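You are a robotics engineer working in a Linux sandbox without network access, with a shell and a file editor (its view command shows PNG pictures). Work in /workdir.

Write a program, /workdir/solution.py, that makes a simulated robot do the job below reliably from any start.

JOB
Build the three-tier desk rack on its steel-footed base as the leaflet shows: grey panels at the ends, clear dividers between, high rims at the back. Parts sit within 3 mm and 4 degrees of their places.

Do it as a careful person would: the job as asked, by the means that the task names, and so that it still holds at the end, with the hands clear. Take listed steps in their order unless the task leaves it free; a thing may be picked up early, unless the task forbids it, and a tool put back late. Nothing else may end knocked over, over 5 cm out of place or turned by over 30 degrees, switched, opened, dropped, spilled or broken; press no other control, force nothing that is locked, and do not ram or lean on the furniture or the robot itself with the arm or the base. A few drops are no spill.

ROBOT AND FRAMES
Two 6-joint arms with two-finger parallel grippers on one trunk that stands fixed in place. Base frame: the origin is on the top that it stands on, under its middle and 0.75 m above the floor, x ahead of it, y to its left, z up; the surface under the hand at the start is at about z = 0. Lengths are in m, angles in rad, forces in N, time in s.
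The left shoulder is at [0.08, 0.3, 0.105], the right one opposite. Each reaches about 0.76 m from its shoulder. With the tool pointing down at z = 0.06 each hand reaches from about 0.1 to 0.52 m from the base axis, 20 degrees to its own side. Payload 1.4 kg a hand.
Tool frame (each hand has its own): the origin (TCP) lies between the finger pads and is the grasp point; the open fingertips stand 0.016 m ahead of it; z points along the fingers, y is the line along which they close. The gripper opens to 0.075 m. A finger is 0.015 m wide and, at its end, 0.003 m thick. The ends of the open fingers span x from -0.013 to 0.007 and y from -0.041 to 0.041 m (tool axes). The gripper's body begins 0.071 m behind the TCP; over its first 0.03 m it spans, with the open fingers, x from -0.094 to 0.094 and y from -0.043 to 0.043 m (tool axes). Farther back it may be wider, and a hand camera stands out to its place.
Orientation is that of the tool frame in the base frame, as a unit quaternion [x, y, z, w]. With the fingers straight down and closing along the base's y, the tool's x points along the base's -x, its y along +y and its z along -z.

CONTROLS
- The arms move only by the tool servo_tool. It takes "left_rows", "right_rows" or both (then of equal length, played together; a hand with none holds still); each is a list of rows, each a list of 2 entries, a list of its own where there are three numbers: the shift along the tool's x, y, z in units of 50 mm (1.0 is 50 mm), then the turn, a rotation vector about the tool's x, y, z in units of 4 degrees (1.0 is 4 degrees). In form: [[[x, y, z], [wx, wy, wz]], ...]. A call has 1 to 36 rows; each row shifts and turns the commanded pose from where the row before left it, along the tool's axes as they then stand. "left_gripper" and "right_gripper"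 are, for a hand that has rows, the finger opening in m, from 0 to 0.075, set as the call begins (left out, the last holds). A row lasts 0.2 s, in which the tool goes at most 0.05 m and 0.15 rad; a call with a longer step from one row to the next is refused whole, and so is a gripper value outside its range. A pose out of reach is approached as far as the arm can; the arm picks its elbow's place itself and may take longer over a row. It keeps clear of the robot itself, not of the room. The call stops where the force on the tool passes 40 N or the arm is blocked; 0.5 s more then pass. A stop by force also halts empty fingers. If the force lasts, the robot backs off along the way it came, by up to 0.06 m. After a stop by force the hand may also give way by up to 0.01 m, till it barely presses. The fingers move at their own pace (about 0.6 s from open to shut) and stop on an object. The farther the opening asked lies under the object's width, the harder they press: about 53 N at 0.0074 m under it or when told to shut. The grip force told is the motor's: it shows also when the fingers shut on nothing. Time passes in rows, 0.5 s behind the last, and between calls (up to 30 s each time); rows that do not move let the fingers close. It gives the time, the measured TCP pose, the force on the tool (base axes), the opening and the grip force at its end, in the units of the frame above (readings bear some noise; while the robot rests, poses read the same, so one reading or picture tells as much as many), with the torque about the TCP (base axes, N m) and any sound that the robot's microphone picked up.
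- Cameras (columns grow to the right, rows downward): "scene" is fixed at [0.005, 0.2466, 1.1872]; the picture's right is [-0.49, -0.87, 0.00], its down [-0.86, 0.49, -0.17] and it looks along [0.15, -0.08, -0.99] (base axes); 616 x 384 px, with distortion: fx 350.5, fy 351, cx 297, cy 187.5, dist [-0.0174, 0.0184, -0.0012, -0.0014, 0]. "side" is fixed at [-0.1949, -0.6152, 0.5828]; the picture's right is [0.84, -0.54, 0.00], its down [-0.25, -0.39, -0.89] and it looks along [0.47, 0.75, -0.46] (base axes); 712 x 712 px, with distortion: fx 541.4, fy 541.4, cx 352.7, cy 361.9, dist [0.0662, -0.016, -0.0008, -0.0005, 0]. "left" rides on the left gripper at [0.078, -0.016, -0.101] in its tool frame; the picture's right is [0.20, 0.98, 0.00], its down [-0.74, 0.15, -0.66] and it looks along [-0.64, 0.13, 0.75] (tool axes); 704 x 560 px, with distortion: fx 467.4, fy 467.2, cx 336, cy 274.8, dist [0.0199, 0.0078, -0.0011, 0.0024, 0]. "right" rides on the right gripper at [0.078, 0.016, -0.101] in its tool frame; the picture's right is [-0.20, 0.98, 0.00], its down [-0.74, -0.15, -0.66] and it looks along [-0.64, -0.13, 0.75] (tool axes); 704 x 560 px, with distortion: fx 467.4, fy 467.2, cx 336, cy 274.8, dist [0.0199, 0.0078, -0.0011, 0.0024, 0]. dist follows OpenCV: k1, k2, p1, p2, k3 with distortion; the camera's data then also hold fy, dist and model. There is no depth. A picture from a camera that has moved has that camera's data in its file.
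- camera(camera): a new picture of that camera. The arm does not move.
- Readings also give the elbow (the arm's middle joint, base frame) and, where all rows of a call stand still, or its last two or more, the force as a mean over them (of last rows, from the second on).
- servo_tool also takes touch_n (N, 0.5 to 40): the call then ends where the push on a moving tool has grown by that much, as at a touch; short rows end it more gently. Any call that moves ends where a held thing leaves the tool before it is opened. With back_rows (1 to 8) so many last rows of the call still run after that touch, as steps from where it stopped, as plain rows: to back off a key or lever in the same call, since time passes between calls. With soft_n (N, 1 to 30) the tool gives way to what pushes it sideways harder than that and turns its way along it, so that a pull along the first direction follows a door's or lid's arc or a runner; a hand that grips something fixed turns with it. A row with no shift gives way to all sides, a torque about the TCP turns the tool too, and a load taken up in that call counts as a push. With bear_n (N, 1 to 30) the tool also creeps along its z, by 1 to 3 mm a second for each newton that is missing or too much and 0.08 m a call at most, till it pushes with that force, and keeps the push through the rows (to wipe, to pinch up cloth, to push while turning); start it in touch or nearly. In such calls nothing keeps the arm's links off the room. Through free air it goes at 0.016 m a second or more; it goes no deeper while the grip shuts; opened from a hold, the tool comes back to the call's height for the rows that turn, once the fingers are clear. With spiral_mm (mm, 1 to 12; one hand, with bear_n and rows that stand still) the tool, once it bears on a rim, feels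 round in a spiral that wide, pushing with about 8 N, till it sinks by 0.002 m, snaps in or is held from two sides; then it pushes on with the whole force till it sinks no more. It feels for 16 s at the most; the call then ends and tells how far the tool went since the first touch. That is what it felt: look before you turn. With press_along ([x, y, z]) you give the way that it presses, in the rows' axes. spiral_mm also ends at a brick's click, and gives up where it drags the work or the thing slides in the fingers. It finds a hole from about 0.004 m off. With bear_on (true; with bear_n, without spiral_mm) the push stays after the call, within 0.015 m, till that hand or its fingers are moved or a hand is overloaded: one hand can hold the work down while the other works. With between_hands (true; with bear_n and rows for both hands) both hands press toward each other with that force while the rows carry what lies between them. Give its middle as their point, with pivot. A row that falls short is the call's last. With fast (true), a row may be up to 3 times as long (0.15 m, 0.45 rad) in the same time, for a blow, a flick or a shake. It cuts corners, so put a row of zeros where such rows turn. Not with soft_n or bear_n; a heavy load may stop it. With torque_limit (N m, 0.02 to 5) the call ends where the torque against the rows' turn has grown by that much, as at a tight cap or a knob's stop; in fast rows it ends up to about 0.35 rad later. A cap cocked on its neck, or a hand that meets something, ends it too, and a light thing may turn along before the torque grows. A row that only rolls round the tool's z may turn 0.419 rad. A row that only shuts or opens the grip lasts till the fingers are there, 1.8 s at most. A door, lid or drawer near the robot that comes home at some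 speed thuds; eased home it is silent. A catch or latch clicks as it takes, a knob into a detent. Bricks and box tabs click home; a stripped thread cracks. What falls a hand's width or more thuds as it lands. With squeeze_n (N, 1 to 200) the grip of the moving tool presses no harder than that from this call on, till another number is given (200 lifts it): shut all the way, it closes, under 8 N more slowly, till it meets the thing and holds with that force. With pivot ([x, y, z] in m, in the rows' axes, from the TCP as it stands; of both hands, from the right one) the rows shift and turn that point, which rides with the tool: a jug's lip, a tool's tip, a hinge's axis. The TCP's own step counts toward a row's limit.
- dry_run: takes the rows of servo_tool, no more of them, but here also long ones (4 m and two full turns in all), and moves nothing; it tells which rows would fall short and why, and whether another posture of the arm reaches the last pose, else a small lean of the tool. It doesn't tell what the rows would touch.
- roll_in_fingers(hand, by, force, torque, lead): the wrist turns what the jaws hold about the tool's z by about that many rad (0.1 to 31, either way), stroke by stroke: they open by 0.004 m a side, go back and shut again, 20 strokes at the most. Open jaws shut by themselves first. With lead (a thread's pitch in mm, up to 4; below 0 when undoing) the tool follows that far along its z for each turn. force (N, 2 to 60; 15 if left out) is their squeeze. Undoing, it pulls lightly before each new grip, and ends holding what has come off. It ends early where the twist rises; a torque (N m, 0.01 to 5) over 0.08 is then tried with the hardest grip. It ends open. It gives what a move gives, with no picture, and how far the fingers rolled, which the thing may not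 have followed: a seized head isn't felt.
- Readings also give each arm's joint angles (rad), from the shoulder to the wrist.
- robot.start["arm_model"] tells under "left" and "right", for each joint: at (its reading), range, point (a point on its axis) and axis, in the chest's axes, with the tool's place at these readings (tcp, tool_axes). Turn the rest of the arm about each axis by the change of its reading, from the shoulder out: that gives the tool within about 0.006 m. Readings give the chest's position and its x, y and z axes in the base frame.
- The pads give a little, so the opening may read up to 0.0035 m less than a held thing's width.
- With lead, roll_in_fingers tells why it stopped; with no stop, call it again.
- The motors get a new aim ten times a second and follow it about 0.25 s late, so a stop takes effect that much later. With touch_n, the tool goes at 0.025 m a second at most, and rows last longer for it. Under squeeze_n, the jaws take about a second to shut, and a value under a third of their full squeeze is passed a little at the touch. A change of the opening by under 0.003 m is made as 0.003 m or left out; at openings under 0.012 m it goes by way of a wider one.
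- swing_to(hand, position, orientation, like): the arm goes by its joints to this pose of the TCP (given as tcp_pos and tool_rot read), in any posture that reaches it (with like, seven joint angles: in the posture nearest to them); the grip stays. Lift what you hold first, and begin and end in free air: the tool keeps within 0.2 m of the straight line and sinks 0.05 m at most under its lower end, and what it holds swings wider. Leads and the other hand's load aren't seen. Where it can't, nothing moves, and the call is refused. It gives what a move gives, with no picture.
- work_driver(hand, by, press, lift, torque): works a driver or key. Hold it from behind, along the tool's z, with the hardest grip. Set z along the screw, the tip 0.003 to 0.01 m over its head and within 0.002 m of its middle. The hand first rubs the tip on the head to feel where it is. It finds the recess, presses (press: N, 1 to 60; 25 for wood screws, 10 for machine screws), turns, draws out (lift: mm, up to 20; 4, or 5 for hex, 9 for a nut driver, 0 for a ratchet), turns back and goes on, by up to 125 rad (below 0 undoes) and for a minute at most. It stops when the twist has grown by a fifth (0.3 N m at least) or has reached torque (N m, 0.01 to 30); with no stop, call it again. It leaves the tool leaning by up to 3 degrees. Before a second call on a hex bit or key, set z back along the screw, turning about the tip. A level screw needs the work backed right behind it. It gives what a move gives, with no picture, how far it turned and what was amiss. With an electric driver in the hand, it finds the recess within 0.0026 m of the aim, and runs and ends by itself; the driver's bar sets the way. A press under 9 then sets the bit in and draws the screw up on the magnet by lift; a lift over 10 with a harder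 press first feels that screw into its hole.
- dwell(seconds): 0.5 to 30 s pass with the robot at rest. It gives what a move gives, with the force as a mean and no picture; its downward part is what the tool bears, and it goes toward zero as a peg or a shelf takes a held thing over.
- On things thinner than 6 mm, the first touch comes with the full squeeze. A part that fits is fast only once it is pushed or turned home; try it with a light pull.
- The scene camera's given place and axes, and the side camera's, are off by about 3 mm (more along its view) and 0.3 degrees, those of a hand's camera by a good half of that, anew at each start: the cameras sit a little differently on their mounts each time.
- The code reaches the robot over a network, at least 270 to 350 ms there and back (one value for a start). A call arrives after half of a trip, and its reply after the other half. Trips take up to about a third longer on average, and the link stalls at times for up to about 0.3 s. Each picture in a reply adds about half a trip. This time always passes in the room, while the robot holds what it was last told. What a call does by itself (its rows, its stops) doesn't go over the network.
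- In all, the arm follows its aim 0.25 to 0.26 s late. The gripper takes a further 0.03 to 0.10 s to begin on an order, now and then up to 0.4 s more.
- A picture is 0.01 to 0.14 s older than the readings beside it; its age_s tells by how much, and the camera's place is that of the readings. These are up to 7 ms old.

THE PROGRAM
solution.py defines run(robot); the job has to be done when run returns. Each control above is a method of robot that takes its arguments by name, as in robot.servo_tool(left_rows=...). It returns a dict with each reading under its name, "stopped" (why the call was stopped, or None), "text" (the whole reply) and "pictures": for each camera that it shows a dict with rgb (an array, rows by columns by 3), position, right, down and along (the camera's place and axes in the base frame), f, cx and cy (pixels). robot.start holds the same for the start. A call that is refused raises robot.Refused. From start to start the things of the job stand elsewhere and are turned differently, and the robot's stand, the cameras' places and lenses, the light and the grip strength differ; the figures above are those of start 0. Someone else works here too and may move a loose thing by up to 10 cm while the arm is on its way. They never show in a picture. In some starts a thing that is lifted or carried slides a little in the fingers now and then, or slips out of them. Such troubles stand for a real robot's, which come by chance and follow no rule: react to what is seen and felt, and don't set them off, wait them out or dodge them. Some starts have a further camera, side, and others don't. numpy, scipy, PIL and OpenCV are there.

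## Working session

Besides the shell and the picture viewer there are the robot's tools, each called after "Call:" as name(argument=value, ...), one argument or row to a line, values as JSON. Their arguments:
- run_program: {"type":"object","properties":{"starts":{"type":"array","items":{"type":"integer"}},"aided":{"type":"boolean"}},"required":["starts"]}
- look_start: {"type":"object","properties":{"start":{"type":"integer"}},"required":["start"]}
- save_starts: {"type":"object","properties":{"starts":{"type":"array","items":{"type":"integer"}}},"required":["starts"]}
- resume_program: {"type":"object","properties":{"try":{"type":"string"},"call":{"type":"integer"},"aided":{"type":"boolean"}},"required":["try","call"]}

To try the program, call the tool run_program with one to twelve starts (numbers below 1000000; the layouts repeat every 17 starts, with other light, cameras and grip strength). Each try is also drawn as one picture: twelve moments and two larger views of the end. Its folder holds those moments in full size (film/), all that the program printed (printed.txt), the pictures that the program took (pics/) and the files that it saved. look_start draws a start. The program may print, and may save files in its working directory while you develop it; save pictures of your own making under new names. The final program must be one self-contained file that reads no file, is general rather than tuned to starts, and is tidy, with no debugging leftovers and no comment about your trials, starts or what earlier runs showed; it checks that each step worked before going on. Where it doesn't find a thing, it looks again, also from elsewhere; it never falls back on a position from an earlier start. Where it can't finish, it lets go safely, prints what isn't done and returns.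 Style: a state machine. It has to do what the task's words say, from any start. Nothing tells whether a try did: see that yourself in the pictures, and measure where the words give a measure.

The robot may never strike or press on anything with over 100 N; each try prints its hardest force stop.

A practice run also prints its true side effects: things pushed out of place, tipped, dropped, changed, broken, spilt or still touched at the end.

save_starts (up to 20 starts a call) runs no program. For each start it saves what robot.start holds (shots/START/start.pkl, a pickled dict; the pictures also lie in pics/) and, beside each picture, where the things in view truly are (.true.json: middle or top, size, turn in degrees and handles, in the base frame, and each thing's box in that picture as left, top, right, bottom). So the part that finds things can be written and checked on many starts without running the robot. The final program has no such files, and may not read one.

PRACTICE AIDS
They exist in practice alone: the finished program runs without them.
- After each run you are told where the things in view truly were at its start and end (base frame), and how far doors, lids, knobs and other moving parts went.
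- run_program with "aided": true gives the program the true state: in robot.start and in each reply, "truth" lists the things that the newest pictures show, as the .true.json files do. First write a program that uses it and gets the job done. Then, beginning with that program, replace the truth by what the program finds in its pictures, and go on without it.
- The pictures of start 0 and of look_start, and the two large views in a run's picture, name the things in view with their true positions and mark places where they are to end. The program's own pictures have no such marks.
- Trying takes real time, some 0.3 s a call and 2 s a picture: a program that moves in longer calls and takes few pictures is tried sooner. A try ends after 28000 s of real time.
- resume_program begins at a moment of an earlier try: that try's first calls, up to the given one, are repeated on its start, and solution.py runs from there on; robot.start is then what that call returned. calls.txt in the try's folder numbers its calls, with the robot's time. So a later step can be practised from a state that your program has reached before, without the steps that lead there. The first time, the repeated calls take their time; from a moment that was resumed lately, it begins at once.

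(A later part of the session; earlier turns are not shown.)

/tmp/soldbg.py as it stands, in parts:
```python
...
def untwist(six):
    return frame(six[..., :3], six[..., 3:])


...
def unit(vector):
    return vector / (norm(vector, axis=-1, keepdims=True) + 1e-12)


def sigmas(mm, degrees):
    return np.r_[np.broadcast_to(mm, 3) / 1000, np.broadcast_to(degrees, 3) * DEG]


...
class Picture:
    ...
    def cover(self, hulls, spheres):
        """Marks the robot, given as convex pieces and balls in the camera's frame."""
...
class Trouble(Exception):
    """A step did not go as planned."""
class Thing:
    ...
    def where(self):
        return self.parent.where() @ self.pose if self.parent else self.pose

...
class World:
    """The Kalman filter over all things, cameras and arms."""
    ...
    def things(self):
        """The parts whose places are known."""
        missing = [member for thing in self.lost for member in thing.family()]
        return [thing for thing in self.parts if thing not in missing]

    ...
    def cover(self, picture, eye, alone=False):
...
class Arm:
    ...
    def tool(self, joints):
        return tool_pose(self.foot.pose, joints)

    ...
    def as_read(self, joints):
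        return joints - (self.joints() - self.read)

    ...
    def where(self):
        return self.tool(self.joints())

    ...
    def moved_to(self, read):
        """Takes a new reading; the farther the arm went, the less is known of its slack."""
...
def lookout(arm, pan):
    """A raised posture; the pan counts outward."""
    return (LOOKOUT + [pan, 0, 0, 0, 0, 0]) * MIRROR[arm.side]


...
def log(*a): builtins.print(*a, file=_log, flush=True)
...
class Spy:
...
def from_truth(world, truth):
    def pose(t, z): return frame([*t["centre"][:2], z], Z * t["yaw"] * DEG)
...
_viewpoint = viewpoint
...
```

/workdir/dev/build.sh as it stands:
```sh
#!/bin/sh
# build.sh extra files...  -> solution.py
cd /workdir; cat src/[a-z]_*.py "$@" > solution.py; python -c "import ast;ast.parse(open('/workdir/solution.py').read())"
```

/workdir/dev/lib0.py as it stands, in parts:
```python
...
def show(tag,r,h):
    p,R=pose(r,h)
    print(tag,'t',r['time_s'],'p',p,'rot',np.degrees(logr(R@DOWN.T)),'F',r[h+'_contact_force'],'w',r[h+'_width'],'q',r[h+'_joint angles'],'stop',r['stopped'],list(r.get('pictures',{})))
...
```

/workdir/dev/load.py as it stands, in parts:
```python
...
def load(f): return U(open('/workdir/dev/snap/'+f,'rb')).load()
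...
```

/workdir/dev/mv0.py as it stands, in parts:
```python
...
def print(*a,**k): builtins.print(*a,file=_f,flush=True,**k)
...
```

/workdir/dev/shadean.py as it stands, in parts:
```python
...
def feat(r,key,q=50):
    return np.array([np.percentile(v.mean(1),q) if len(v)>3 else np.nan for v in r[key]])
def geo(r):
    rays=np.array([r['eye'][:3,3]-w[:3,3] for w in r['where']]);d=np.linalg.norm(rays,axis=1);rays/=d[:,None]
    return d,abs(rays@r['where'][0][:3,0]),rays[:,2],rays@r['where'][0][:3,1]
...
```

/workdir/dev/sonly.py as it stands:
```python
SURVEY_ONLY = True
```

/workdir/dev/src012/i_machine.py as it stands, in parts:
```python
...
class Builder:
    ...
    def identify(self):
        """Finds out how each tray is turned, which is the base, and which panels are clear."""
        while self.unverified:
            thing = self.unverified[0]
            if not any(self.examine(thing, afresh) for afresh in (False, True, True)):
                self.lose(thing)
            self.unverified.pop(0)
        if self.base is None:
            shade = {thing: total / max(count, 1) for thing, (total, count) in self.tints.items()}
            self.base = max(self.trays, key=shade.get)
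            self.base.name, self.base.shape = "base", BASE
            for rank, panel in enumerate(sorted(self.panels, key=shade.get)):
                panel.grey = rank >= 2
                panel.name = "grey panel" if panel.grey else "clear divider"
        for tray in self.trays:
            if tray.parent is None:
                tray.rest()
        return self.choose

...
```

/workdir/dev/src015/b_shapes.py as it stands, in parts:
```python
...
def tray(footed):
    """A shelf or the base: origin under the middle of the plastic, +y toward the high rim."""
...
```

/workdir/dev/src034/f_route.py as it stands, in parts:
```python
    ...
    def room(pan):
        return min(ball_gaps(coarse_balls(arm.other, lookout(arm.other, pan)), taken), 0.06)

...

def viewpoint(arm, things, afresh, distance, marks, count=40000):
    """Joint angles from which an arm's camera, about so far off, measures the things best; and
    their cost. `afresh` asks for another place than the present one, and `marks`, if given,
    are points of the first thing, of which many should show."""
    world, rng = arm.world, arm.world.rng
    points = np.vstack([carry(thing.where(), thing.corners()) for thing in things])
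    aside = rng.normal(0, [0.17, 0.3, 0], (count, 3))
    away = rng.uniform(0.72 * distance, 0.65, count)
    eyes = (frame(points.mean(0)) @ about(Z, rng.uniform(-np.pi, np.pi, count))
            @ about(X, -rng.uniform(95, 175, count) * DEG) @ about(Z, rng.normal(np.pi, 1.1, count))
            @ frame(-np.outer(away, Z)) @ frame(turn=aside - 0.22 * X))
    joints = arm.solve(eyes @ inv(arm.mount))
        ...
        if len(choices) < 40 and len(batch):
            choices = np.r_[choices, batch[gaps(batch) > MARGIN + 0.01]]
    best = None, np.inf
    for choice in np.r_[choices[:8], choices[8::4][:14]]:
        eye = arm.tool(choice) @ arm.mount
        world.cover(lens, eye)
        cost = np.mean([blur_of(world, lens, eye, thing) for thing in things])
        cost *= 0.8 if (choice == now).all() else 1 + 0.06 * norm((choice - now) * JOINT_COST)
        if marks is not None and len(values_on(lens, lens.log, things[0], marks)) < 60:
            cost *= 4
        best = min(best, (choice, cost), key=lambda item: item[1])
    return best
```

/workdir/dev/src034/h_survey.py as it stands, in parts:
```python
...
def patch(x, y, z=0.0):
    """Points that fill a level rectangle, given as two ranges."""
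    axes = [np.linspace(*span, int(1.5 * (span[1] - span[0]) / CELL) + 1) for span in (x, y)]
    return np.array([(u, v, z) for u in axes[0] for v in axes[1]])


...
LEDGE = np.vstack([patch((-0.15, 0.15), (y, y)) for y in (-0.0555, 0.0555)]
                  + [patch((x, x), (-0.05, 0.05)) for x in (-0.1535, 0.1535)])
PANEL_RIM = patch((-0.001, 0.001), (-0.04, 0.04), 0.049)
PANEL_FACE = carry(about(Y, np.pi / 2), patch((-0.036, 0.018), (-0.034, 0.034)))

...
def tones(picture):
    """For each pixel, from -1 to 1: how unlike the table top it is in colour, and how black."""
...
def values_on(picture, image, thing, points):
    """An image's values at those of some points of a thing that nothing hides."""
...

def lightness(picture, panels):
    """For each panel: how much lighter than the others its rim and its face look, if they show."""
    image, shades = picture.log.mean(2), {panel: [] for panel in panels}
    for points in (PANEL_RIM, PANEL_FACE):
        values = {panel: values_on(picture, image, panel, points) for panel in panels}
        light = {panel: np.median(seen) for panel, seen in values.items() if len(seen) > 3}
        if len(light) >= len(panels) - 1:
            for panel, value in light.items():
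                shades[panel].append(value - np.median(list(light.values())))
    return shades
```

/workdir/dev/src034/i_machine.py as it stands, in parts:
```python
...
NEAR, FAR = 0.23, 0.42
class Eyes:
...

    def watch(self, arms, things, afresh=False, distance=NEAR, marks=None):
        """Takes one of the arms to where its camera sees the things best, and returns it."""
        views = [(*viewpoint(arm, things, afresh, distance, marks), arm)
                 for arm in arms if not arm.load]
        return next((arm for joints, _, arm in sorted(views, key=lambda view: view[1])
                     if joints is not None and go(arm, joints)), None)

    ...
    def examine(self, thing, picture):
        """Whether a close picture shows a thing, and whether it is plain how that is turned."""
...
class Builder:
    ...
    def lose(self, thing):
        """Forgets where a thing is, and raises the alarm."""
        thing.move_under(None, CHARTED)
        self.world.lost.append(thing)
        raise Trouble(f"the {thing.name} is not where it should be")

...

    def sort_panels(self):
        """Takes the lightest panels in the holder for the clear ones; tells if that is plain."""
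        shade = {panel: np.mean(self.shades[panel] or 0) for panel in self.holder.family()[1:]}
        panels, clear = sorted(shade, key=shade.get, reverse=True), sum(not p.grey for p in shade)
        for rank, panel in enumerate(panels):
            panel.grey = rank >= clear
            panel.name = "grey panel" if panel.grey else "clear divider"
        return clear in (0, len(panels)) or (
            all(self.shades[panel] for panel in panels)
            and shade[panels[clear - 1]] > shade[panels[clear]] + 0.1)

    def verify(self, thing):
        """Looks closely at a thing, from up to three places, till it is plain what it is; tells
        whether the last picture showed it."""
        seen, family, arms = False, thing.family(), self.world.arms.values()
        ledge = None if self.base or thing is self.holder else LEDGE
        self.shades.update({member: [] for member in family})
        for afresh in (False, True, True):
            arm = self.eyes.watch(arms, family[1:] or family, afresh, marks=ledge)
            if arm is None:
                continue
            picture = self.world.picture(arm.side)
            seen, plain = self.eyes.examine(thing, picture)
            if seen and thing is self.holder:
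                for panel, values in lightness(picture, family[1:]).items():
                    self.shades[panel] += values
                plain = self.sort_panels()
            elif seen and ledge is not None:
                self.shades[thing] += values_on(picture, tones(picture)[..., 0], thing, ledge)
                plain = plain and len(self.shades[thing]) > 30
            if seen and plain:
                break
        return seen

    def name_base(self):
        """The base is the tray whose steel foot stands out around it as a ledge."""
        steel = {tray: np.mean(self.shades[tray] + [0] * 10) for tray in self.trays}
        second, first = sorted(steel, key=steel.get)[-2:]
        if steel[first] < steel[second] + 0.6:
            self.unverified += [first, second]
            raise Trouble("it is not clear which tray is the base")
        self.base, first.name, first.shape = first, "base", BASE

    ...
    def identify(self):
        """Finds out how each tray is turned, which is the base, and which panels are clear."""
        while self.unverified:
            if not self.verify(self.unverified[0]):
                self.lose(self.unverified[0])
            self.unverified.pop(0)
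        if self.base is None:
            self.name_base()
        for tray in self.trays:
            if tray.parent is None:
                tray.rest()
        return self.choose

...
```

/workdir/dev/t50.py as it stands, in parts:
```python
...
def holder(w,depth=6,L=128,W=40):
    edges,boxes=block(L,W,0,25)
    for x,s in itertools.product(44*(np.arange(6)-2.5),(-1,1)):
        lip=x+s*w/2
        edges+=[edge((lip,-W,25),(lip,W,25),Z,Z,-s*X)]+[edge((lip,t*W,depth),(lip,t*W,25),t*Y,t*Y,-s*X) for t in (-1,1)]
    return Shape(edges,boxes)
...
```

```bash
cd /workdir/dev; cat > shadean2.py <<'E'
from shadean import *
np.set_printoptions(precision=2,suppress=True,linewidth=200,floatmode='fixed',sign=' ')
rows=[]
for r in D:
    d,cn,el,cy=geo(r);rim,face=feat(r,'rim'),feat(r,'face')
    if np.isfinite(face).sum()<5: continue
    m=lambda f:np.nanmin(f[C])-np.nanmax(f[~C])
    rows.append((m(rim),m(face),r['n'],r['k'],r['f'][-9:-4],d.mean(),cn.min(),cn.max(),el.mean(),cy.mean(),(face-np.nanmedian(face)),[len(v) for v in r['face']]))
for lo,hi in ((0,.1),(.1,.2),(.2,.3),(.3,.4),(.4,.5),(.5,1)):
    s=[r for r in rows if lo<=r[6]<hi]; print(lo,hi,len(s),'close',sum(r[3]>5 for r in s),np.sort([r[1] for r in s])[:12])
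for r in sorted([r for r in rows if r[6]>.17],key=lambda r:r[1])[:24]: print('rim %5.2f face %5.2f %3d %2d %s d%.2f cn %.2f-%.2f el %.2f cy %5.2f'%r[:10],*r[10:])
print(sorted((r[2]%17,round(float(r[6]),2),r[4]) for r in rows if r[3]>5))
E
python shadean2.py 2>/dev/null
```

```text
0 0.1 69 close 34 [-0.05  0.01  0.01  0.03  0.04  0.05  0.05  0.08  0.08  0.09  0.10  0.11]
0.1 0.2 11 close 11 [ 0.11  0.16  0.17  0.23  0.25  0.26  0.31  0.34  0.36  0.37  0.43]
0.2 0.3 8 close 8 [ 0.20  0.22  0.35  0.41  0.43  0.44  0.49  0.52]
0.3 0.4 22 close 9 [ 0.28  0.44  0.44  0.45  0.46  0.46  0.47  0.47  0.47  0.47  0.48  0.48]
0.4 0.5 5 close 5 [ 0.33  0.55  0.57  0.59  0.71]
0.5 1 2 close 2 [ 0.51  0.54]
rim  0.21 face  0.16 209  9 right d0.28 cn 0.19-0.76 el 0.74 cy -0.35 [-0.25  0.33 -0.44 -0.18  0.36  0.18] [72, 91, 150, 238, 252, 252]
rim  0.24 face  0.20 323  9 right d0.28 cn 0.29-0.80 el 0.71 cy -0.32 [-0.23  0.39 -0.43 -0.18  0.43  0.18] [54, 72, 109, 168, 252, 247]
rim  0.28 face  0.22 351  9 right d0.30 cn 0.27-0.77 el 0.77 cy -0.21 [-0.17  0.39 -0.50 -0.20  0.41  0.17] [72, 90, 144, 216, 252, 252]
rim  0.32 face  0.28 326  9 right d0.30 cn 0.32-0.79 el 0.74 cy -0.25 [-0.13  0.42 -0.54 -0.19  0.42  0.13] [54, 90, 126, 180, 252, 252]
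rim  0.30 face  0.31 330 11 _left d0.28 cn 0.18-0.76 el 0.78 cy -0.27 [ 0.15  0.51 -0.18 -0.47  0.46 -0.15] [252, 191, 252, 162, 108, 35]
rim  0.19 face  0.33 321 10 right d0.28 cn 0.48-0.87 el 0.62 cy -0.26 [-0.17  0.45 -0.42 -0.09  0.42  0.09] [18, 36, 54, 90, 145, 203]
rim  0.26 face  0.35 213  9 right d0.31 cn 0.22-0.74 el 0.78 cy -0.30 [ 0.09  0.44 -0.18 -0.38  0.45 -0.09] [252, 252, 252, 163, 108, 90]
rim  0.39 face  0.37 353  9 right d0.27 cn 0.20-0.77 el 0.75 cy -0.32 [ 0.00  0.37 -0.27 -0.44  0.46   nan] [75, 252, 236, 74, 10, 0]
rim  0.33 face  0.41 344 10 _left d0.28 cn 0.26-0.79 el 0.77 cy -0.17 [ 0.09  0.49 -0.16 -0.39  0.52 -0.09] [252, 252, 198, 126, 90, 54]
rim  0.36 face  0.43 309 11 _left d0.31 cn 0.22-0.73 el 0.78 cy -0.29 [ 0.09  0.54 -0.20 -0.41  0.52 -0.09] [30, 216, 252, 163, 108, 90]
rim  0.34 face  0.43 305 11 _left d0.29 cn 0.19-0.75 el 0.80 cy -0.20 [ 0.10  0.59 -0.10 -0.41  0.53 -0.17] [252, 252, 252, 162, 108, 90]
rim  0.24 face  0.44 335  9 right d0.28 cn 0.38-0.83 el 0.68 cy -0.27 [ 0.10  0.54 -0.10 -0.32  0.56 -0.13] [252, 218, 126, 72, 54, 36]
rim  0.12 face  0.44 313  9 right d0.30 cn 0.36-0.81 el 0.68 cy -0.33 [ 0.01  0.46 -0.21 -0.09  0.45 -0.01] [36, 54, 72, 150, 238, 252]
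rim  0.27 face  0.44 316 11 right d0.27 cn 0.26-0.80 el 0.69 cy -0.37 [ 0.06  0.50 -0.17 -0.37  0.53 -0.06] [252, 252, 173, 116, 72, 36]
rim  0.21 face  0.45 213  4 right d0.45 cn 0.32-0.68 el 0.84 cy -0.09 [ 0.01  0.52 -0.04 -0.26  0.46 -0.01] [94, 91, 225, 198, 162, 126]
rim  0.21 face  0.46 333  4 right d0.45 cn 0.32-0.68 el 0.84 cy -0.11 [ 0.01  0.51 -0.06 -0.27  0.47 -0.01] [252, 74, 183, 198, 162, 126]
rim  0.21 face  0.46 350  4 right d0.45 cn 0.33-0.68 el 0.83 cy -0.12 [ 0.01  0.53 -0.05 -0.25  0.48 -0.01] [241, 111, 226, 198, 162, 126]
rim  0.23 face  0.47 349  4 right d0.45 cn 0.32-0.68 el 0.84 cy -0.09 [ 0.02  0.53 -0.04 -0.26  0.49 -0.02] [127, 73, 213, 198, 162, 126]
rim  0.23 face  0.47 214  4 right d0.45 cn 0.32-0.68 el 0.84 cy -0.12 [ 0.02  0.51 -0.06 -0.28  0.49 -0.02] [252, 101, 215, 198, 162, 126]
rim  0.32 face  0.47 327  9 _left d0.35 cn 0.31-0.74 el 0.77 cy -0.25 [ 0.03  0.51 -0.15 -0.35  0.55 -0.03] [252, 252, 217, 160, 108, 90]
rim  0.19 face  0.47 332  4 right d0.45 cn 0.33-0.68 el 0.84 cy -0.09 [ 0.01  0.53 -0.04 -0.27  0.48 -0.01] [78, 83, 223, 198, 162, 126]
rim  0.23 face  0.48  61  4 right d0.45 cn 0.31-0.67 el 0.84 cy -0.10 [ 0.00  0.51 -0.05 -0.25  0.48 -0.00] [222, 84, 213, 198, 162, 126]
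rim  0.25 face  0.48 341  9 _left d0.30 cn 0.35-0.81 el 0.65 cy -0.38 [ 0.05  0.53 -0.12 -0.34  0.56 -0.05] [251, 195, 141, 99, 55, 34]
rim  0.22 face  0.48 315  4 right d0.46 cn 0.33-0.68 el 0.84 cy -0.09 [ 0.00  0.52 -0.05 -0.26  0.49 -0.00] [71, 79, 216, 198, 162, 126]
[(0, 0.29, 'right'), (0, 0.4, '_left'), (1, 0.04, 'right'), (1, 0.04, 'right'), (1, 0.06, 'right'), (1, 0.07, 'right'), (1, 0.35, '_left'), (2, 0.04, '_left'), (2, 0.09, '_left'), (2, 0.14, '_left'), (2, 0.14, 'right'), (2, 0.49, '_left'), (3, 0.04, '_left'), (3, 0.22, '_left'), (3, 0.3, '_left'), (3, 0.32, 'right'), (4, 0.0, 'right'), (4, 0.1, '_left'), (4, 0.26, '_left'), (4, 0.31, '_left'), (5, 0.03, 'right'), (5, 0.16, 'right'), (5, 0.19, 'right'), (5, 0.47, '_left'), (6, 0.47, '_left'), (7, 0.02, '_left'), (7, 0.07, '_left'), (7, 0.18, '_left'), (7, 0.36, 'right'), (8, 0.03, '_left'), (8, 0.03, 'right'), (8, 0.52, '_left'), (9, 0.05, 'right'), (9, 0.06, 'right'), (9, 0.22, 'right'), (10, 0.04, 'right'), (10, 0.08, 'right'), (10, 0.26, 'right'), (11, 0.27, 'right'), (11, 0.33, '_left'), (11, 0.34, '_left'), (11, 0.43, '_left'), (11, 0.55, '_left'), (12, 0.01, 'right'), (12, 0.01, 'right'), (12, 0.02, 'right'), (12, 0.03, 'right'), (12, 0.08, 'right'), (12, 0.16, 'right'), (12, 0.38, 'right'), (13, 0.05, '_left'), (13, 0.05, 'right'), (13, 0.06, 'right'), (13, 0.08, 'right'), (13, 0.2, 'right'), (14, 0.02, 'right'), (14, 0.08, 'right'), (14, 0.1, 'right'), (14, 0.21, 'right'), (14, 0.34, 'right'), (15, 0.05, 'right'), (15, 0.05, 'right'), (15, 0.13, 'right'), (15, 0.48, 'right'), (16, 0.02, '_left'), (16, 0.02, '_left'), (16, 0.08, '_left'), (16, 0.11, '_left'), (16, 0.19, '_left')]
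```

```bash
cd /workdir; python - <<'E'
import re
def sub(path, old, new):
    s=open(path).read(); assert s.count(old)==1,(path,old,s.count(old)); open(path,'w').write(s.replace(old,new))
sub('src/f_route.py','''def viewpoint(arm, things, afresh, distance, marks, count=40000):
    """Joint angles from which an arm's camera, about so far off, measures the things best; and
    their cost. `afresh` asks for another place than the present one, and `marks`, if given,
    are points of the first thing, of which many should show."""''','''def viewpoint(arm, things, afresh, distance, telling, count=40000):
    """Joint angles from which an arm's camera, about so far off, measures the things best; and
    their cost. `afresh` asks for another place than the present one, and `telling`, if given,
    says of a view whether it shows what matters."""''')
sub('src/f_route.py','''        if marks is not None and len(values_on(lens, lens.log, things[0], marks)) < 60:
''','''        if telling and not telling(lens):
''')
s=open('src/h_survey.py').read()
s=s.replace('PANEL_RIM = patch((-0.001, 0.001), (-0.04, 0.04), 0.049)\n','')
s=s[:s.index('def lightness(')]+'''def lightness(picture, panels):
    """How light each panel's face looks; nothing unless all of them show, and none at so flat
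    an angle that it mirrors the room."""
    image, shades = picture.log.mean(2), {}
    for panel in panels:
        values = values_on(picture, image, panel, PANEL_FACE)
        if len(values) < 15 or abs(unit((inv(panel.where()) @ picture.eye)[:3, 3])[0]) < 0.27:
            return {}
        shades[panel] = np.median(values)
    return shades
'''
open('src/h_survey.py','w').write(s)
m='src/i_machine.py'
sub(m,'distance=NEAR, marks=None','distance=NEAR, telling=None')
sub(m,'afresh, distance, marks), arm)','afresh, distance, telling), arm)')
s=open(m).read()
a,b=s.index('    def sort_panels('),s.index('    def name_base(')
s=s[:a]+'''    def sort_panels(self):
        """Takes the lightest panels in the holder for the clear ones, if that is plain; tells
        whether it is."""
        shade = {panel: np.mean(self.shades[panel] or 0) for panel in self.holder.family()[1:]}
        panels, clear = sorted(shade, key=shade.get, reverse=True), sum(not p.grey for p in shade)
        if 0 < clear < len(panels) and shade[panels[clear - 1]] < shade[panels[clear]] + 0.18:
            return False
        for rank, panel in enumerate(panels):
            panel.grey = rank >= clear
            panel.name = "grey panel" if panel.grey else "clear divider"
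        return True

    def verify_holder(self):
        """Looks along the holder, from up to three places, till it is plain which panels are
        clear; tells whether the last picture showed it."""
        seen, panels, arms = False, self.holder.family()[1:], self.world.arms.values()
        self.shades.update({panel: [] for panel in panels})
        for afresh in (False, True, True):
            arm = self.eyes.watch(arms, panels or [self.holder], afresh,
                                  telling=lambda view: lightness(view, panels))
            if arm is None:
                continue
            picture = self.world.picture(arm.side)
            seen = self.eyes.examine(self.holder, picture)[0]
            for panel, shade in lightness(picture, panels * seen).items():
                self.shades[panel].append(shade)
            if seen and self.sort_panels():
                return True
        if seen:
            raise Trouble("it is not plain which panels are the clear ones")
        return False

    def verify_tray(self, tray):
        """Looks closely at a tray, from up to three places, till it is plain how it is turned
        and whether it has a steel foot; tells whether the last picture showed it."""
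        def shows_ledge(view):
            return self.base or len(values_on(view, view.log, tray, LEDGE)) >= 60

        seen, family, arms = False, tray.family(), self.world.arms.values()
        self.shades[tray] = []
        for afresh in (False, True, True):
            arm = self.eyes.watch(arms, family[1:] or family, afresh, telling=shows_ledge)
            if arm is None:
                continue
            picture = self.world.picture(arm.side)
            seen, plain = self.eyes.examine(tray, picture)
            if seen:
                self.shades[tray] += values_on(picture, tones(picture)[..., 0], tray, LEDGE)
            if seen and plain and (self.base or len(self.shades[tray]) > 30):
                break
        return seen

'''+s[b:]
open(m,'w').write(s)
sub(m,'''            if not self.verify(self.unverified[0]):
                self.lose(self.unverified[0])
            self.unverified.pop(0)''','''            thing = self.unverified[0]
            if not (self.verify_holder() if thing is self.holder else self.verify_tray(thing)):
                self.lose(thing)
            self.unverified.pop(0)''')
E
grep -n "marks\|PANEL_RIM\|\.verify" src/*.py dev/dbg*.py; cat dev/fk.sh; sed -n 1,200p dev/fake.py | head -120
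```

```text
src/i_machine.py:390:            if not (self.verify_holder() if thing is self.holder else self.verify_tray(thing)):
#!/bin/bash
cd /workdir/dev; export OMP_NUM_THREADS=1 OPENBLAS_NUM_THREADS=1
printf '%s\n' "$@" | xargs -P2 -I{} sh -c 'python fake.py {} > /tmp/fk{} 2>&1'
for n in "$@"; do f=/tmp/fk$n; echo "$n: $(grep -c '^####' $f) moves; $(grep '^==' $f | tail -1); $(grep -E '^!!|Error|built|Not done' $f | sort | uniq -c | tr -s ' ' | tr '\n' ';')"; done
# kinematic stand-in for the robot: catches Python errors and planning failures without the simulator
import pickle,sys,os,json,glob
os.chdir('/workdir/dev')
exec(open(os.environ.get('SOL','/workdir/solution.py')).read())
class F:
    Refused=type('Refused',(Exception,),{})
    def __init__(s,n):
        s.start=pickle.load(open(f'/workdir/shots/{n}/start.pkl','rb'));th={}
        for f in glob.glob(f'/workdir/shots/{n}/pics/*.true.json'):
            for t in json.load(open(f))['things']: th[(t['name'],tuple(t['centre']))]=t
        s.start['truth']=list(th.values());s.r=dict(s.start,text='time_s');s.rows=0
        s.T={h:frame(s.start[h+'_tcp_pos'],Rotation.from_quat(s.start[h+'_tool_rot']).as_rotvec()) for h in SIDES}
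        s.m={h:inv(s.T[h])@camera_pose(s.start['pictures'][h]) for h in SIDES};s.q={h:solve_joints(ROOTS[h],s.T[h]) for h in SIDES}
    def step(s,h):
        c=solve_joints(ROOTS[h],s.T[h]);assert np.minimum(c-LOW,HIGH-c).min()>0,c
        P=PLAY+.18*abs(weight_torques(ROOTS[h],c,LINK_MASSES))/STIFFNESS;s.q[h]=np.clip(s.q[h],c-P,c+P);q=s.q[h]*READ_SIGN[h];s.r[h+'_joint angles']=[q[0],q[1],0,q[2],q[3],q[4]+np.pi/2,q[5]]
    def servo_tool(s,**k):
        for h in SIDES:
            for a,b in k.get(h+'_rows',[]):
                assert norm(a)<=1 and norm(b)*4*DEG<=.15
                s.T[h]=s.T[h]@frame(np.array(a)*.05,np.array(b)*4*DEG);s.step(h);s.rows+=1;s.r['time_s']+=.2
            if h+'_gripper' in k: s.r[h+'_width']=max(k[h+'_gripper'],.0057)
        s.r['time_s']+=1;return dict(s.r)
    def swing_to(s,hand,position,orientation): s.T[hand]=frame(position,Rotation.from_quat(orientation).as_rotvec());s.step(hand);return dict(s.r)
    def dry_run(s,**k): return dict(text='time_s',stopped=None)
    def camera(s,camera):
        d=dict(s.start['pictures'][camera]);d['rgb']=d['rgb']*0
        if camera in SIDES: T=tool_pose(ROOTS[camera],s.q[camera])@s.m[camera];d.update(position=T[:3,3],right=T[:3,0],down=T[:3,1],along=T[:3,2])
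        return dict(pictures={camera:d},text='time_s',stopped=None)
if __name__=='__main__':
    draw=lambda *a:None
    class Fit:
        def __init__(s,picture,parts,guess,covariance,screens,rng):
            o=Outline(picture,parts,guess,screens);J=o.jacobian();s.pose=s.guess=guess;s.prior=inv(covariance);s.expected=o.weight.sum();s.least_support=20;s.support=.8*s.expected;s.score=.8*(s.expected>8);s.information=J.T*o.weight@J/8
        def found(s): return s.support>20
        def missing(s): return False
        def sure(s): return s.found()
        def evidence(s): return s.support
    def chart(self,wanted,*a):
        w=World(self.world.robot);base,shelves,holder,panels=from_truth(w,w.robot.start['truth']);self.world.lost=[];b=B[0]
        for t,u in zip(b.trays+[b.holder,b.leaflet],[base]+shelves+[holder,w.parts[3]]): t.put(u.pose,CHARTED)
    Eyes.place=chart;Chart.add=lambda *a:0;Chart.table_top=lambda s,p:np.array(list(itertools.product(*zip(p.min(0)-[.05,0],p.max(0)+[0,.05]))));Eyes.face=lambda *a:1
    def values_on(picture,image,thing,points):
        i=thing.world.parts.index(thing);return [float(i in (0,6,9))]*40
    run(F(sys.argv[1]))
```

```bash
cd /workdir; python - <<'E'
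m='src/i_machine.py'
s=open(m).read()
old='''            seen = self.eyes.examine(self.holder, picture)[0]
            for panel, shade in lightness(picture, panels * seen).items():
                self.shades[panel].append(shade)
            if seen and self.sort_panels():
                return True
'''
new='''            seen = self.eyes.examine(self.holder, picture)[0]
            if not seen:
                continue
            for panel, shade in lightness(picture, panels).items():
                self.shades[panel].append(shade)
            if self.sort_panels():
                return True
'''
assert old in s; open(m,'w').write(s.replace(old,new))
E
cat src/[a-z]_*.py dev/dbg.py dev/dbg2.py > /tmp/soldbg.py
cat > dev/vptest.py <<'E'
import pickle,sys,os,json,glob
os.chdir('/workdir/dev')
exec(open('/tmp/soldbg.py').read())
log=lambda *a:None
for n in map(int,sys.argv[1:]):
    class R:
        Refused=Exception;n=0
        start=pickle.load(open('/workdir/shots/%d/start.pkl'%n,'rb'))
    th={}
    for f in glob.glob(f'/workdir/shots/{n}/pics/*.true.json'):
        for t in json.load(open(f))['things']: th[(t['name'],tuple(t['centre']))]=t
    w=World(R());base,shelves,holder,panels=from_truth(w,list(th.values()))
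    for a in w.arms.values(): a.moved_to(a.as_read(lookout(a,1.2)))
    for trial in range(2):
        out=[]
        for a in w.arms.values():
            t=time.time();j,c=_viewpoint(a,panels,False,NEAR,lambda v:lightness(v,panels))
            if j is None: out.append('none');continue
            eye=a.tool(j)@a.mount;ok=[]
            for k in range(11):
                w.cover(a.lens,eye@untwist(np.random.randn(6)*sigmas(4,1.5)*(k>0)));ok.append(bool(lightness(a.lens,panels)))
            rays=unit(np.array([(inv(p.where())@eye)[:3,3] for p in panels]))
            out.append('%s cost %.2f ok %d %d/10 cn %.2f d %.2f %.0fs'%(a.side[0],c*1000,ok[0],sum(ok[1:]),abs(rays[:,0]).min(),norm(eye[:3,3]-holder.pose[:3,3]),time.time()-t))
        print(n,' | '.join(out),flush=True)
E
export OMP_NUM_THREADS=1 OPENBLAS_NUM_THREADS=1; (timeout 250 python dev/vptest.py 0 1 2 3 4 5 6 7 8 > /tmp/v0.txt 2>&1 & timeout 250 python dev/vptest.py 9 10 11 12 13 14 15 16 > /tmp/v1.txt 2>&1; wait); cat /tmp/v0.txt /tmp/v1.txt
```

```text
0 l cost 3.07 ok 1 10/10 cn 0.38 d 0.33 1s | r cost 4.10 ok 1 10/10 cn 0.47 d 0.33 1s
0 l cost 2.59 ok 1 9/10 cn 0.40 d 0.30 1s | r cost 3.64 ok 1 10/10 cn 0.45 d 0.31 1s
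1 l cost 2.78 ok 1 10/10 cn 0.33 d 0.33 1s | r cost 10.23 ok 0 0/10 cn 0.06 d 0.31 1s
1 l cost 2.64 ok 1 10/10 cn 0.40 d 0.30 1s | r cost 10.02 ok 0 0/10 cn 0.02 d 0.32 1s
2 l cost 2.65 ok 1 9/10 cn 0.28 d 0.35 1s | r cost 2.73 ok 1 6/10 cn 0.55 d 0.34 1s
2 l cost 2.52 ok 1 9/10 cn 0.40 d 0.30 1s | r cost 2.85 ok 1 7/10 cn 0.38 d 0.33 2s
3 l cost 3.00 ok 1 10/10 cn 0.43 d 0.39 2s | r cost 2.85 ok 1 6/10 cn 0.53 d 0.32 1s
3 l cost 2.40 ok 1 10/10 cn 0.55 d 0.35 1s | r cost 2.85 ok 1 10/10 cn 0.35 d 0.34 1s
4 l cost 2.84 ok 1 6/10 cn 0.56 d 0.33 1s | r cost 10.23 ok 0 0/10 cn 0.06 d 0.31 1s
4 l cost 2.64 ok 1 10/10 cn 0.40 d 0.30 1s | r cost 10.02 ok 0 0/10 cn 0.02 d 0.32 1s
5 l cost 3.12 ok 1 10/10 cn 0.38 d 0.33 1s | r cost 2.86 ok 1 10/10 cn 0.32 d 0.30 1s
5 l cost 3.45 ok 1 8/10 cn 0.46 d 0.38 1s | r cost 2.36 ok 1 10/10 cn 0.32 d 0.33 1s
6 l cost 2.73 ok 1 5/10 cn 0.28 d 0.35 1s | r cost 4.10 ok 1 10/10 cn 0.47 d 0.33 1s
6 l cost 2.59 ok 1 9/10 cn 0.40 d 0.30 1s | r cost 3.64 ok 1 10/10 cn 0.45 d 0.31 1s
7 l cost 2.92 ok 1 10/10 cn 0.38 d 0.33 1s | r cost 2.73 ok 1 4/10 cn 0.55 d 0.34 1s
7 l cost 2.52 ok 1 10/10 cn 0.40 d 0.30 1s | r cost 2.85 ok 1 6/10 cn 0.38 d 0.33 1s
8 l cost 3.09 ok 1 10/10 cn 0.43 d 0.39 1s | r cost 10.71 ok 0 0/10 cn 0.06 d 0.30 1s
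8 l cost 2.61 ok 1 10/10 cn 0.40 d 0.30 1s | r cost 2.35 ok 1 10/10 cn 0.32 d 0.33 1s
9 l cost 3.27 ok 1 10/10 cn 0.43 d 0.39 1s | r cost 2.34 ok 1 10/10 cn 0.45 d 0.33 1s
9 l cost 3.16 ok 1 10/10 cn 0.39 d 0.36 1s | r cost 2.98 ok 1 10/10 cn 0.33 d 0.36 1s
10 l cost 3.27 ok 1 10/10 cn 0.43 d 0.39 1s | r cost 2.34 ok 1 10/10 cn 0.45 d 0.33 1s
10 l cost 4.67 ok 1 10/10 cn 0.74 d 0.50 1s | r cost 2.98 ok 1 10/10 cn 0.33 d 0.36 1s
11 l cost 2.70 ok 1 8/10 cn 0.28 d 0.35 1s | r cost 2.85 ok 1 4/10 cn 0.53 d 0.32 1s
11 l cost 3.32 ok 1 10/10 cn 0.46 d 0.38 1s | r cost 2.85 ok 1 10/10 cn 0.35 d 0.34 1s
12 l cost 2.79 ok 1 10/10 cn 0.33 d 0.33 1s | r cost 2.86 ok 1 9/10 cn 0.32 d 0.30 1s
12 l cost 4.06 ok 1 10/10 cn 0.65 d 0.42 1s | r cost 2.36 ok 1 10/10 cn 0.32 d 0.33 1s
13 l cost 3.12 ok 1 10/10 cn 0.38 d 0.33 1s | r cost 10.23 ok 0 0/10 cn 0.06 d 0.31 1s
13 l cost 2.78 ok 1 10/10 cn 0.45 d 0.34 1s | r cost 10.02 ok 0 0/10 cn 0.02 d 0.32 1s
14 l cost 3.27 ok 1 10/10 cn 0.43 d 0.39 1s | r cost 2.34 ok 1 10/10 cn 0.45 d 0.33 1s
14 l cost 3.16 ok 1 10/10 cn 0.39 d 0.36 1s | r cost 2.98 ok 1 10/10 cn 0.33 d 0.36 1s
15 l cost 3.04 ok 1 10/10 cn 0.43 d 0.39 1s | r cost 2.56 ok 1 5/10 cn 0.27 d 0.31 1s
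15 l cost 3.35 ok 1 7/10 cn 0.46 d 0.38 1s | r cost 2.82 ok 1 10/10 cn 0.35 d 0.34 1s
16 l cost 2.92 ok 1 10/10 cn 0.38 d 0.33 1s | r cost 2.73 ok 1 6/10 cn 0.55 d 0.34 1s
16 l cost 2.52 ok 1 10/10 cn 0.40 d 0.30 1s | r cost 2.85 ok 1 6/10 cn 0.38 d 0.33 1s
```

```bash
cd /workdir; dev/build.sh dev/dbg.py dev/dbg2.py; timeout 300 dev/fk.sh 2 15; dev/build.sh dev/dbg.py dev/dbg2.py dev/sonly.py
```

```text
2: 9 moves; == finish  #274 t506 real 59;  1 The rack is built.;
15: 17 moves; == give_up  #373 t659 real 98;  1 Not done; not in place: shelf, shelf, grey panel, grey panel, clear divider;
```

```bash
cd /workdir; grep -E "^==|^####|^!!" /tmp/fk15 | awk '{$1=$1};1' | cut -c1-130 | grep -v "== \(approach\|grasp\|carry\|sight\|align\|release\|choose\)" | head -70; grep -- "-> off" /tmp/fk15 | tail -12 | cut -c1-200
```

```text
== begin #0 t0 real 0
== survey #4 t6 real 0
== identify #22 t46 real 1
#### move base by left lean 0 grip [0. 0.049 0.046] q 0.30 to [0.198 0.106 0.008] 68 on None
== set_down #41 t96 real 67
== check #48 t110 real 67
#### move grey panel by right lean 0 grip [0. 0. 0.026] q 0.15 to [ 0.154 -0.007 0.069] -112 on base
== seat #69 t155 real 71
== check #76 t167 real 71
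#### move clear divider by left lean 30 grip [-0. -0.017 0.026] q 0.27 to [0.188 0.075 0.069] -112 on base
== seat #97 t209 real 73
== check #104 t221 real 73
#### move grey panel by left lean 20 grip [-0. -0.012 0.026] q 0.29 to [0.249 0.223 0.069] -112 on base
== seat #125 t261 real 75
== check #132 t274 real 75
#### move shelf by left lean 40 grip [-0.148 0. 0.046] q 0.16 to [0.469 0.583 0. ] 143 on None
== set_down #143 t292 real 77
== check #150 t306 real 77
#### move shelf by left lean 30 grip [0. 0.049 0.046] q 0.28 to [0.452 0.585 0. ] 150 on None
== set_down #162 t325 real 79
== check #169 t339 real 79
#### move shelf by left lean 20 grip [0. 0.049 0.046] q 0.29 to [0.453 0.582 0. ] 156 on None
== set_down #180 t353 real 80
== check #187 t367 real 81
#### move shelf by left lean 20 grip [0. 0.049 0.046] q 0.29 to [0.453 0.574 0. ] 171 on None
== set_down #199 t383 real 82
== check #205 t396 real 82
#### move shelf by left lean 20 grip [0. 0.049 0.046] q 0.29 to [0.467 0.572 0. ] 166 on None
== set_down #217 t411 real 84
== check #224 t426 real 84
#### move shelf by left lean 20 grip [0. 0.049 0.046] q 0.29 to [0.453 0.564 0. ] 169 on None
== set_down #235 t440 real 86
== check #242 t454 real 86
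#### move shelf by left lean 20 grip [0. 0.049 0.046] q 0.29 to [0.464 0.573 0. ] 173 on None
== set_down #254 t470 real 87
== check #261 t485 real 88
#### move shelf by left lean 20 grip [0. 0.049 0.046] q 0.29 to [0.459 0.573 0. ] 169 on None
== set_down #272 t498 real 89
== check #279 t513 real 89
#### move shelf by left lean 20 grip [0. 0.049 0.046] q 0.29 to [0.463 0.561 0. ] 166 on None
== set_down #291 t528 real 91
== check #298 t542 real 91
#### move shelf by left lean 20 grip [0. 0.049 0.046] q 0.29 to [0.469 0.571 0. ] 165 on None
== set_down #309 t556 real 92
== check #316 t571 real 93
#### move shelf by left lean 20 grip [0. 0.049 0.046] q 0.29 to [0.46 0.575 0. ] 149 on None
== set_down #327 t585 real 94
== check #334 t599 real 94
#### move shelf by left lean 20 grip [0. 0.049 0.046] q 0.29 to [0.451 0.577 0. ] 154 on None
== set_down #346 t615 real 96
== check #353 t629 real 96
#### move shelf by left lean 20 grip [0. 0.049 0.046] q 0.29 to [0.449 0.573 0. ] 164 on None
== set_down #365 t644 real 98
== check #372 t659 real 98
== give_up #373 t659 real 98
   -> off [  5.2  15.8  73.5 | -0.49  0.41  1.26] doubt  in hand [ -0.5   0.0  -0.0 |  0.00  0.11 -0.00] true None
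   -> off [ -0.9  -0.7  73.8 | -0.41  0.41 -0.06] doubt  in hand [ -0.5   0.0  -0.0 |  0.00  0.11  0.00] true None
   -> off [  2.4   4.0  -0.5 |  0.02 -0.01 -0.00] doubt  in hand  true ([0.483, 0.583, 0.025], 129.0, 0, 'est', [0.465, 0.568, 0.024])
   -> off [ -8.8   2.8  71.0 | -0.38  0.14 15.57] doubt  in hand [ -0.5   0.0   0.1 | -0.00  0.15 -0.00] true None
   -> off [ -1.2  -0.5  71.3 | -0.18  0.31 -0.07] doubt  in hand [ -0.5   0.0   0.1 | -0.00  0.15 -0.00] true None
   -> off [  1.7   5.4  -0.6 |  0.02 -0.01  0.08] doubt  in hand  true ([0.483, 0.583, 0.025], 129.0, 0, 'est', [0.456, 0.571, 0.024])
   -> off [ -6.6   2.0  73.6 | -0.53  0.28 -4.82] doubt  in hand [ -0.3   0.0   0.1 | -0.00 -0.09  0.00] true None
   -> off [ -1.5  -3.3  72.3 | -0.71  0.28 -0.11] doubt  in hand [ -0.3   0.0   0.1 | -0.00 -0.09  0.00] true None
   -> off [  2.7   5.6  -0.5 |  0.02 -0.01  0.02] doubt  in hand  true ([0.483, 0.583, 0.025], 129.0, 0, 'est', [0.447, 0.573, 0.024])
   -> off [  1.5   0.5  73.7 | -0.47  0.39 -10.25] doubt  in hand [ -0.0   0.0  -0.0 | -0.00  0.02 -0.00] true None
   -> off [ -1.5  -2.5  74.8 | -0.84  0.51 -0.11] doubt  in hand [ -0.0   0.0  -0.0 | -0.00  0.02  0.00] true None
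   -> off [  3.2   4.9  -0.5 |  0.02 -0.01  0.06] doubt  in hand  true None
```

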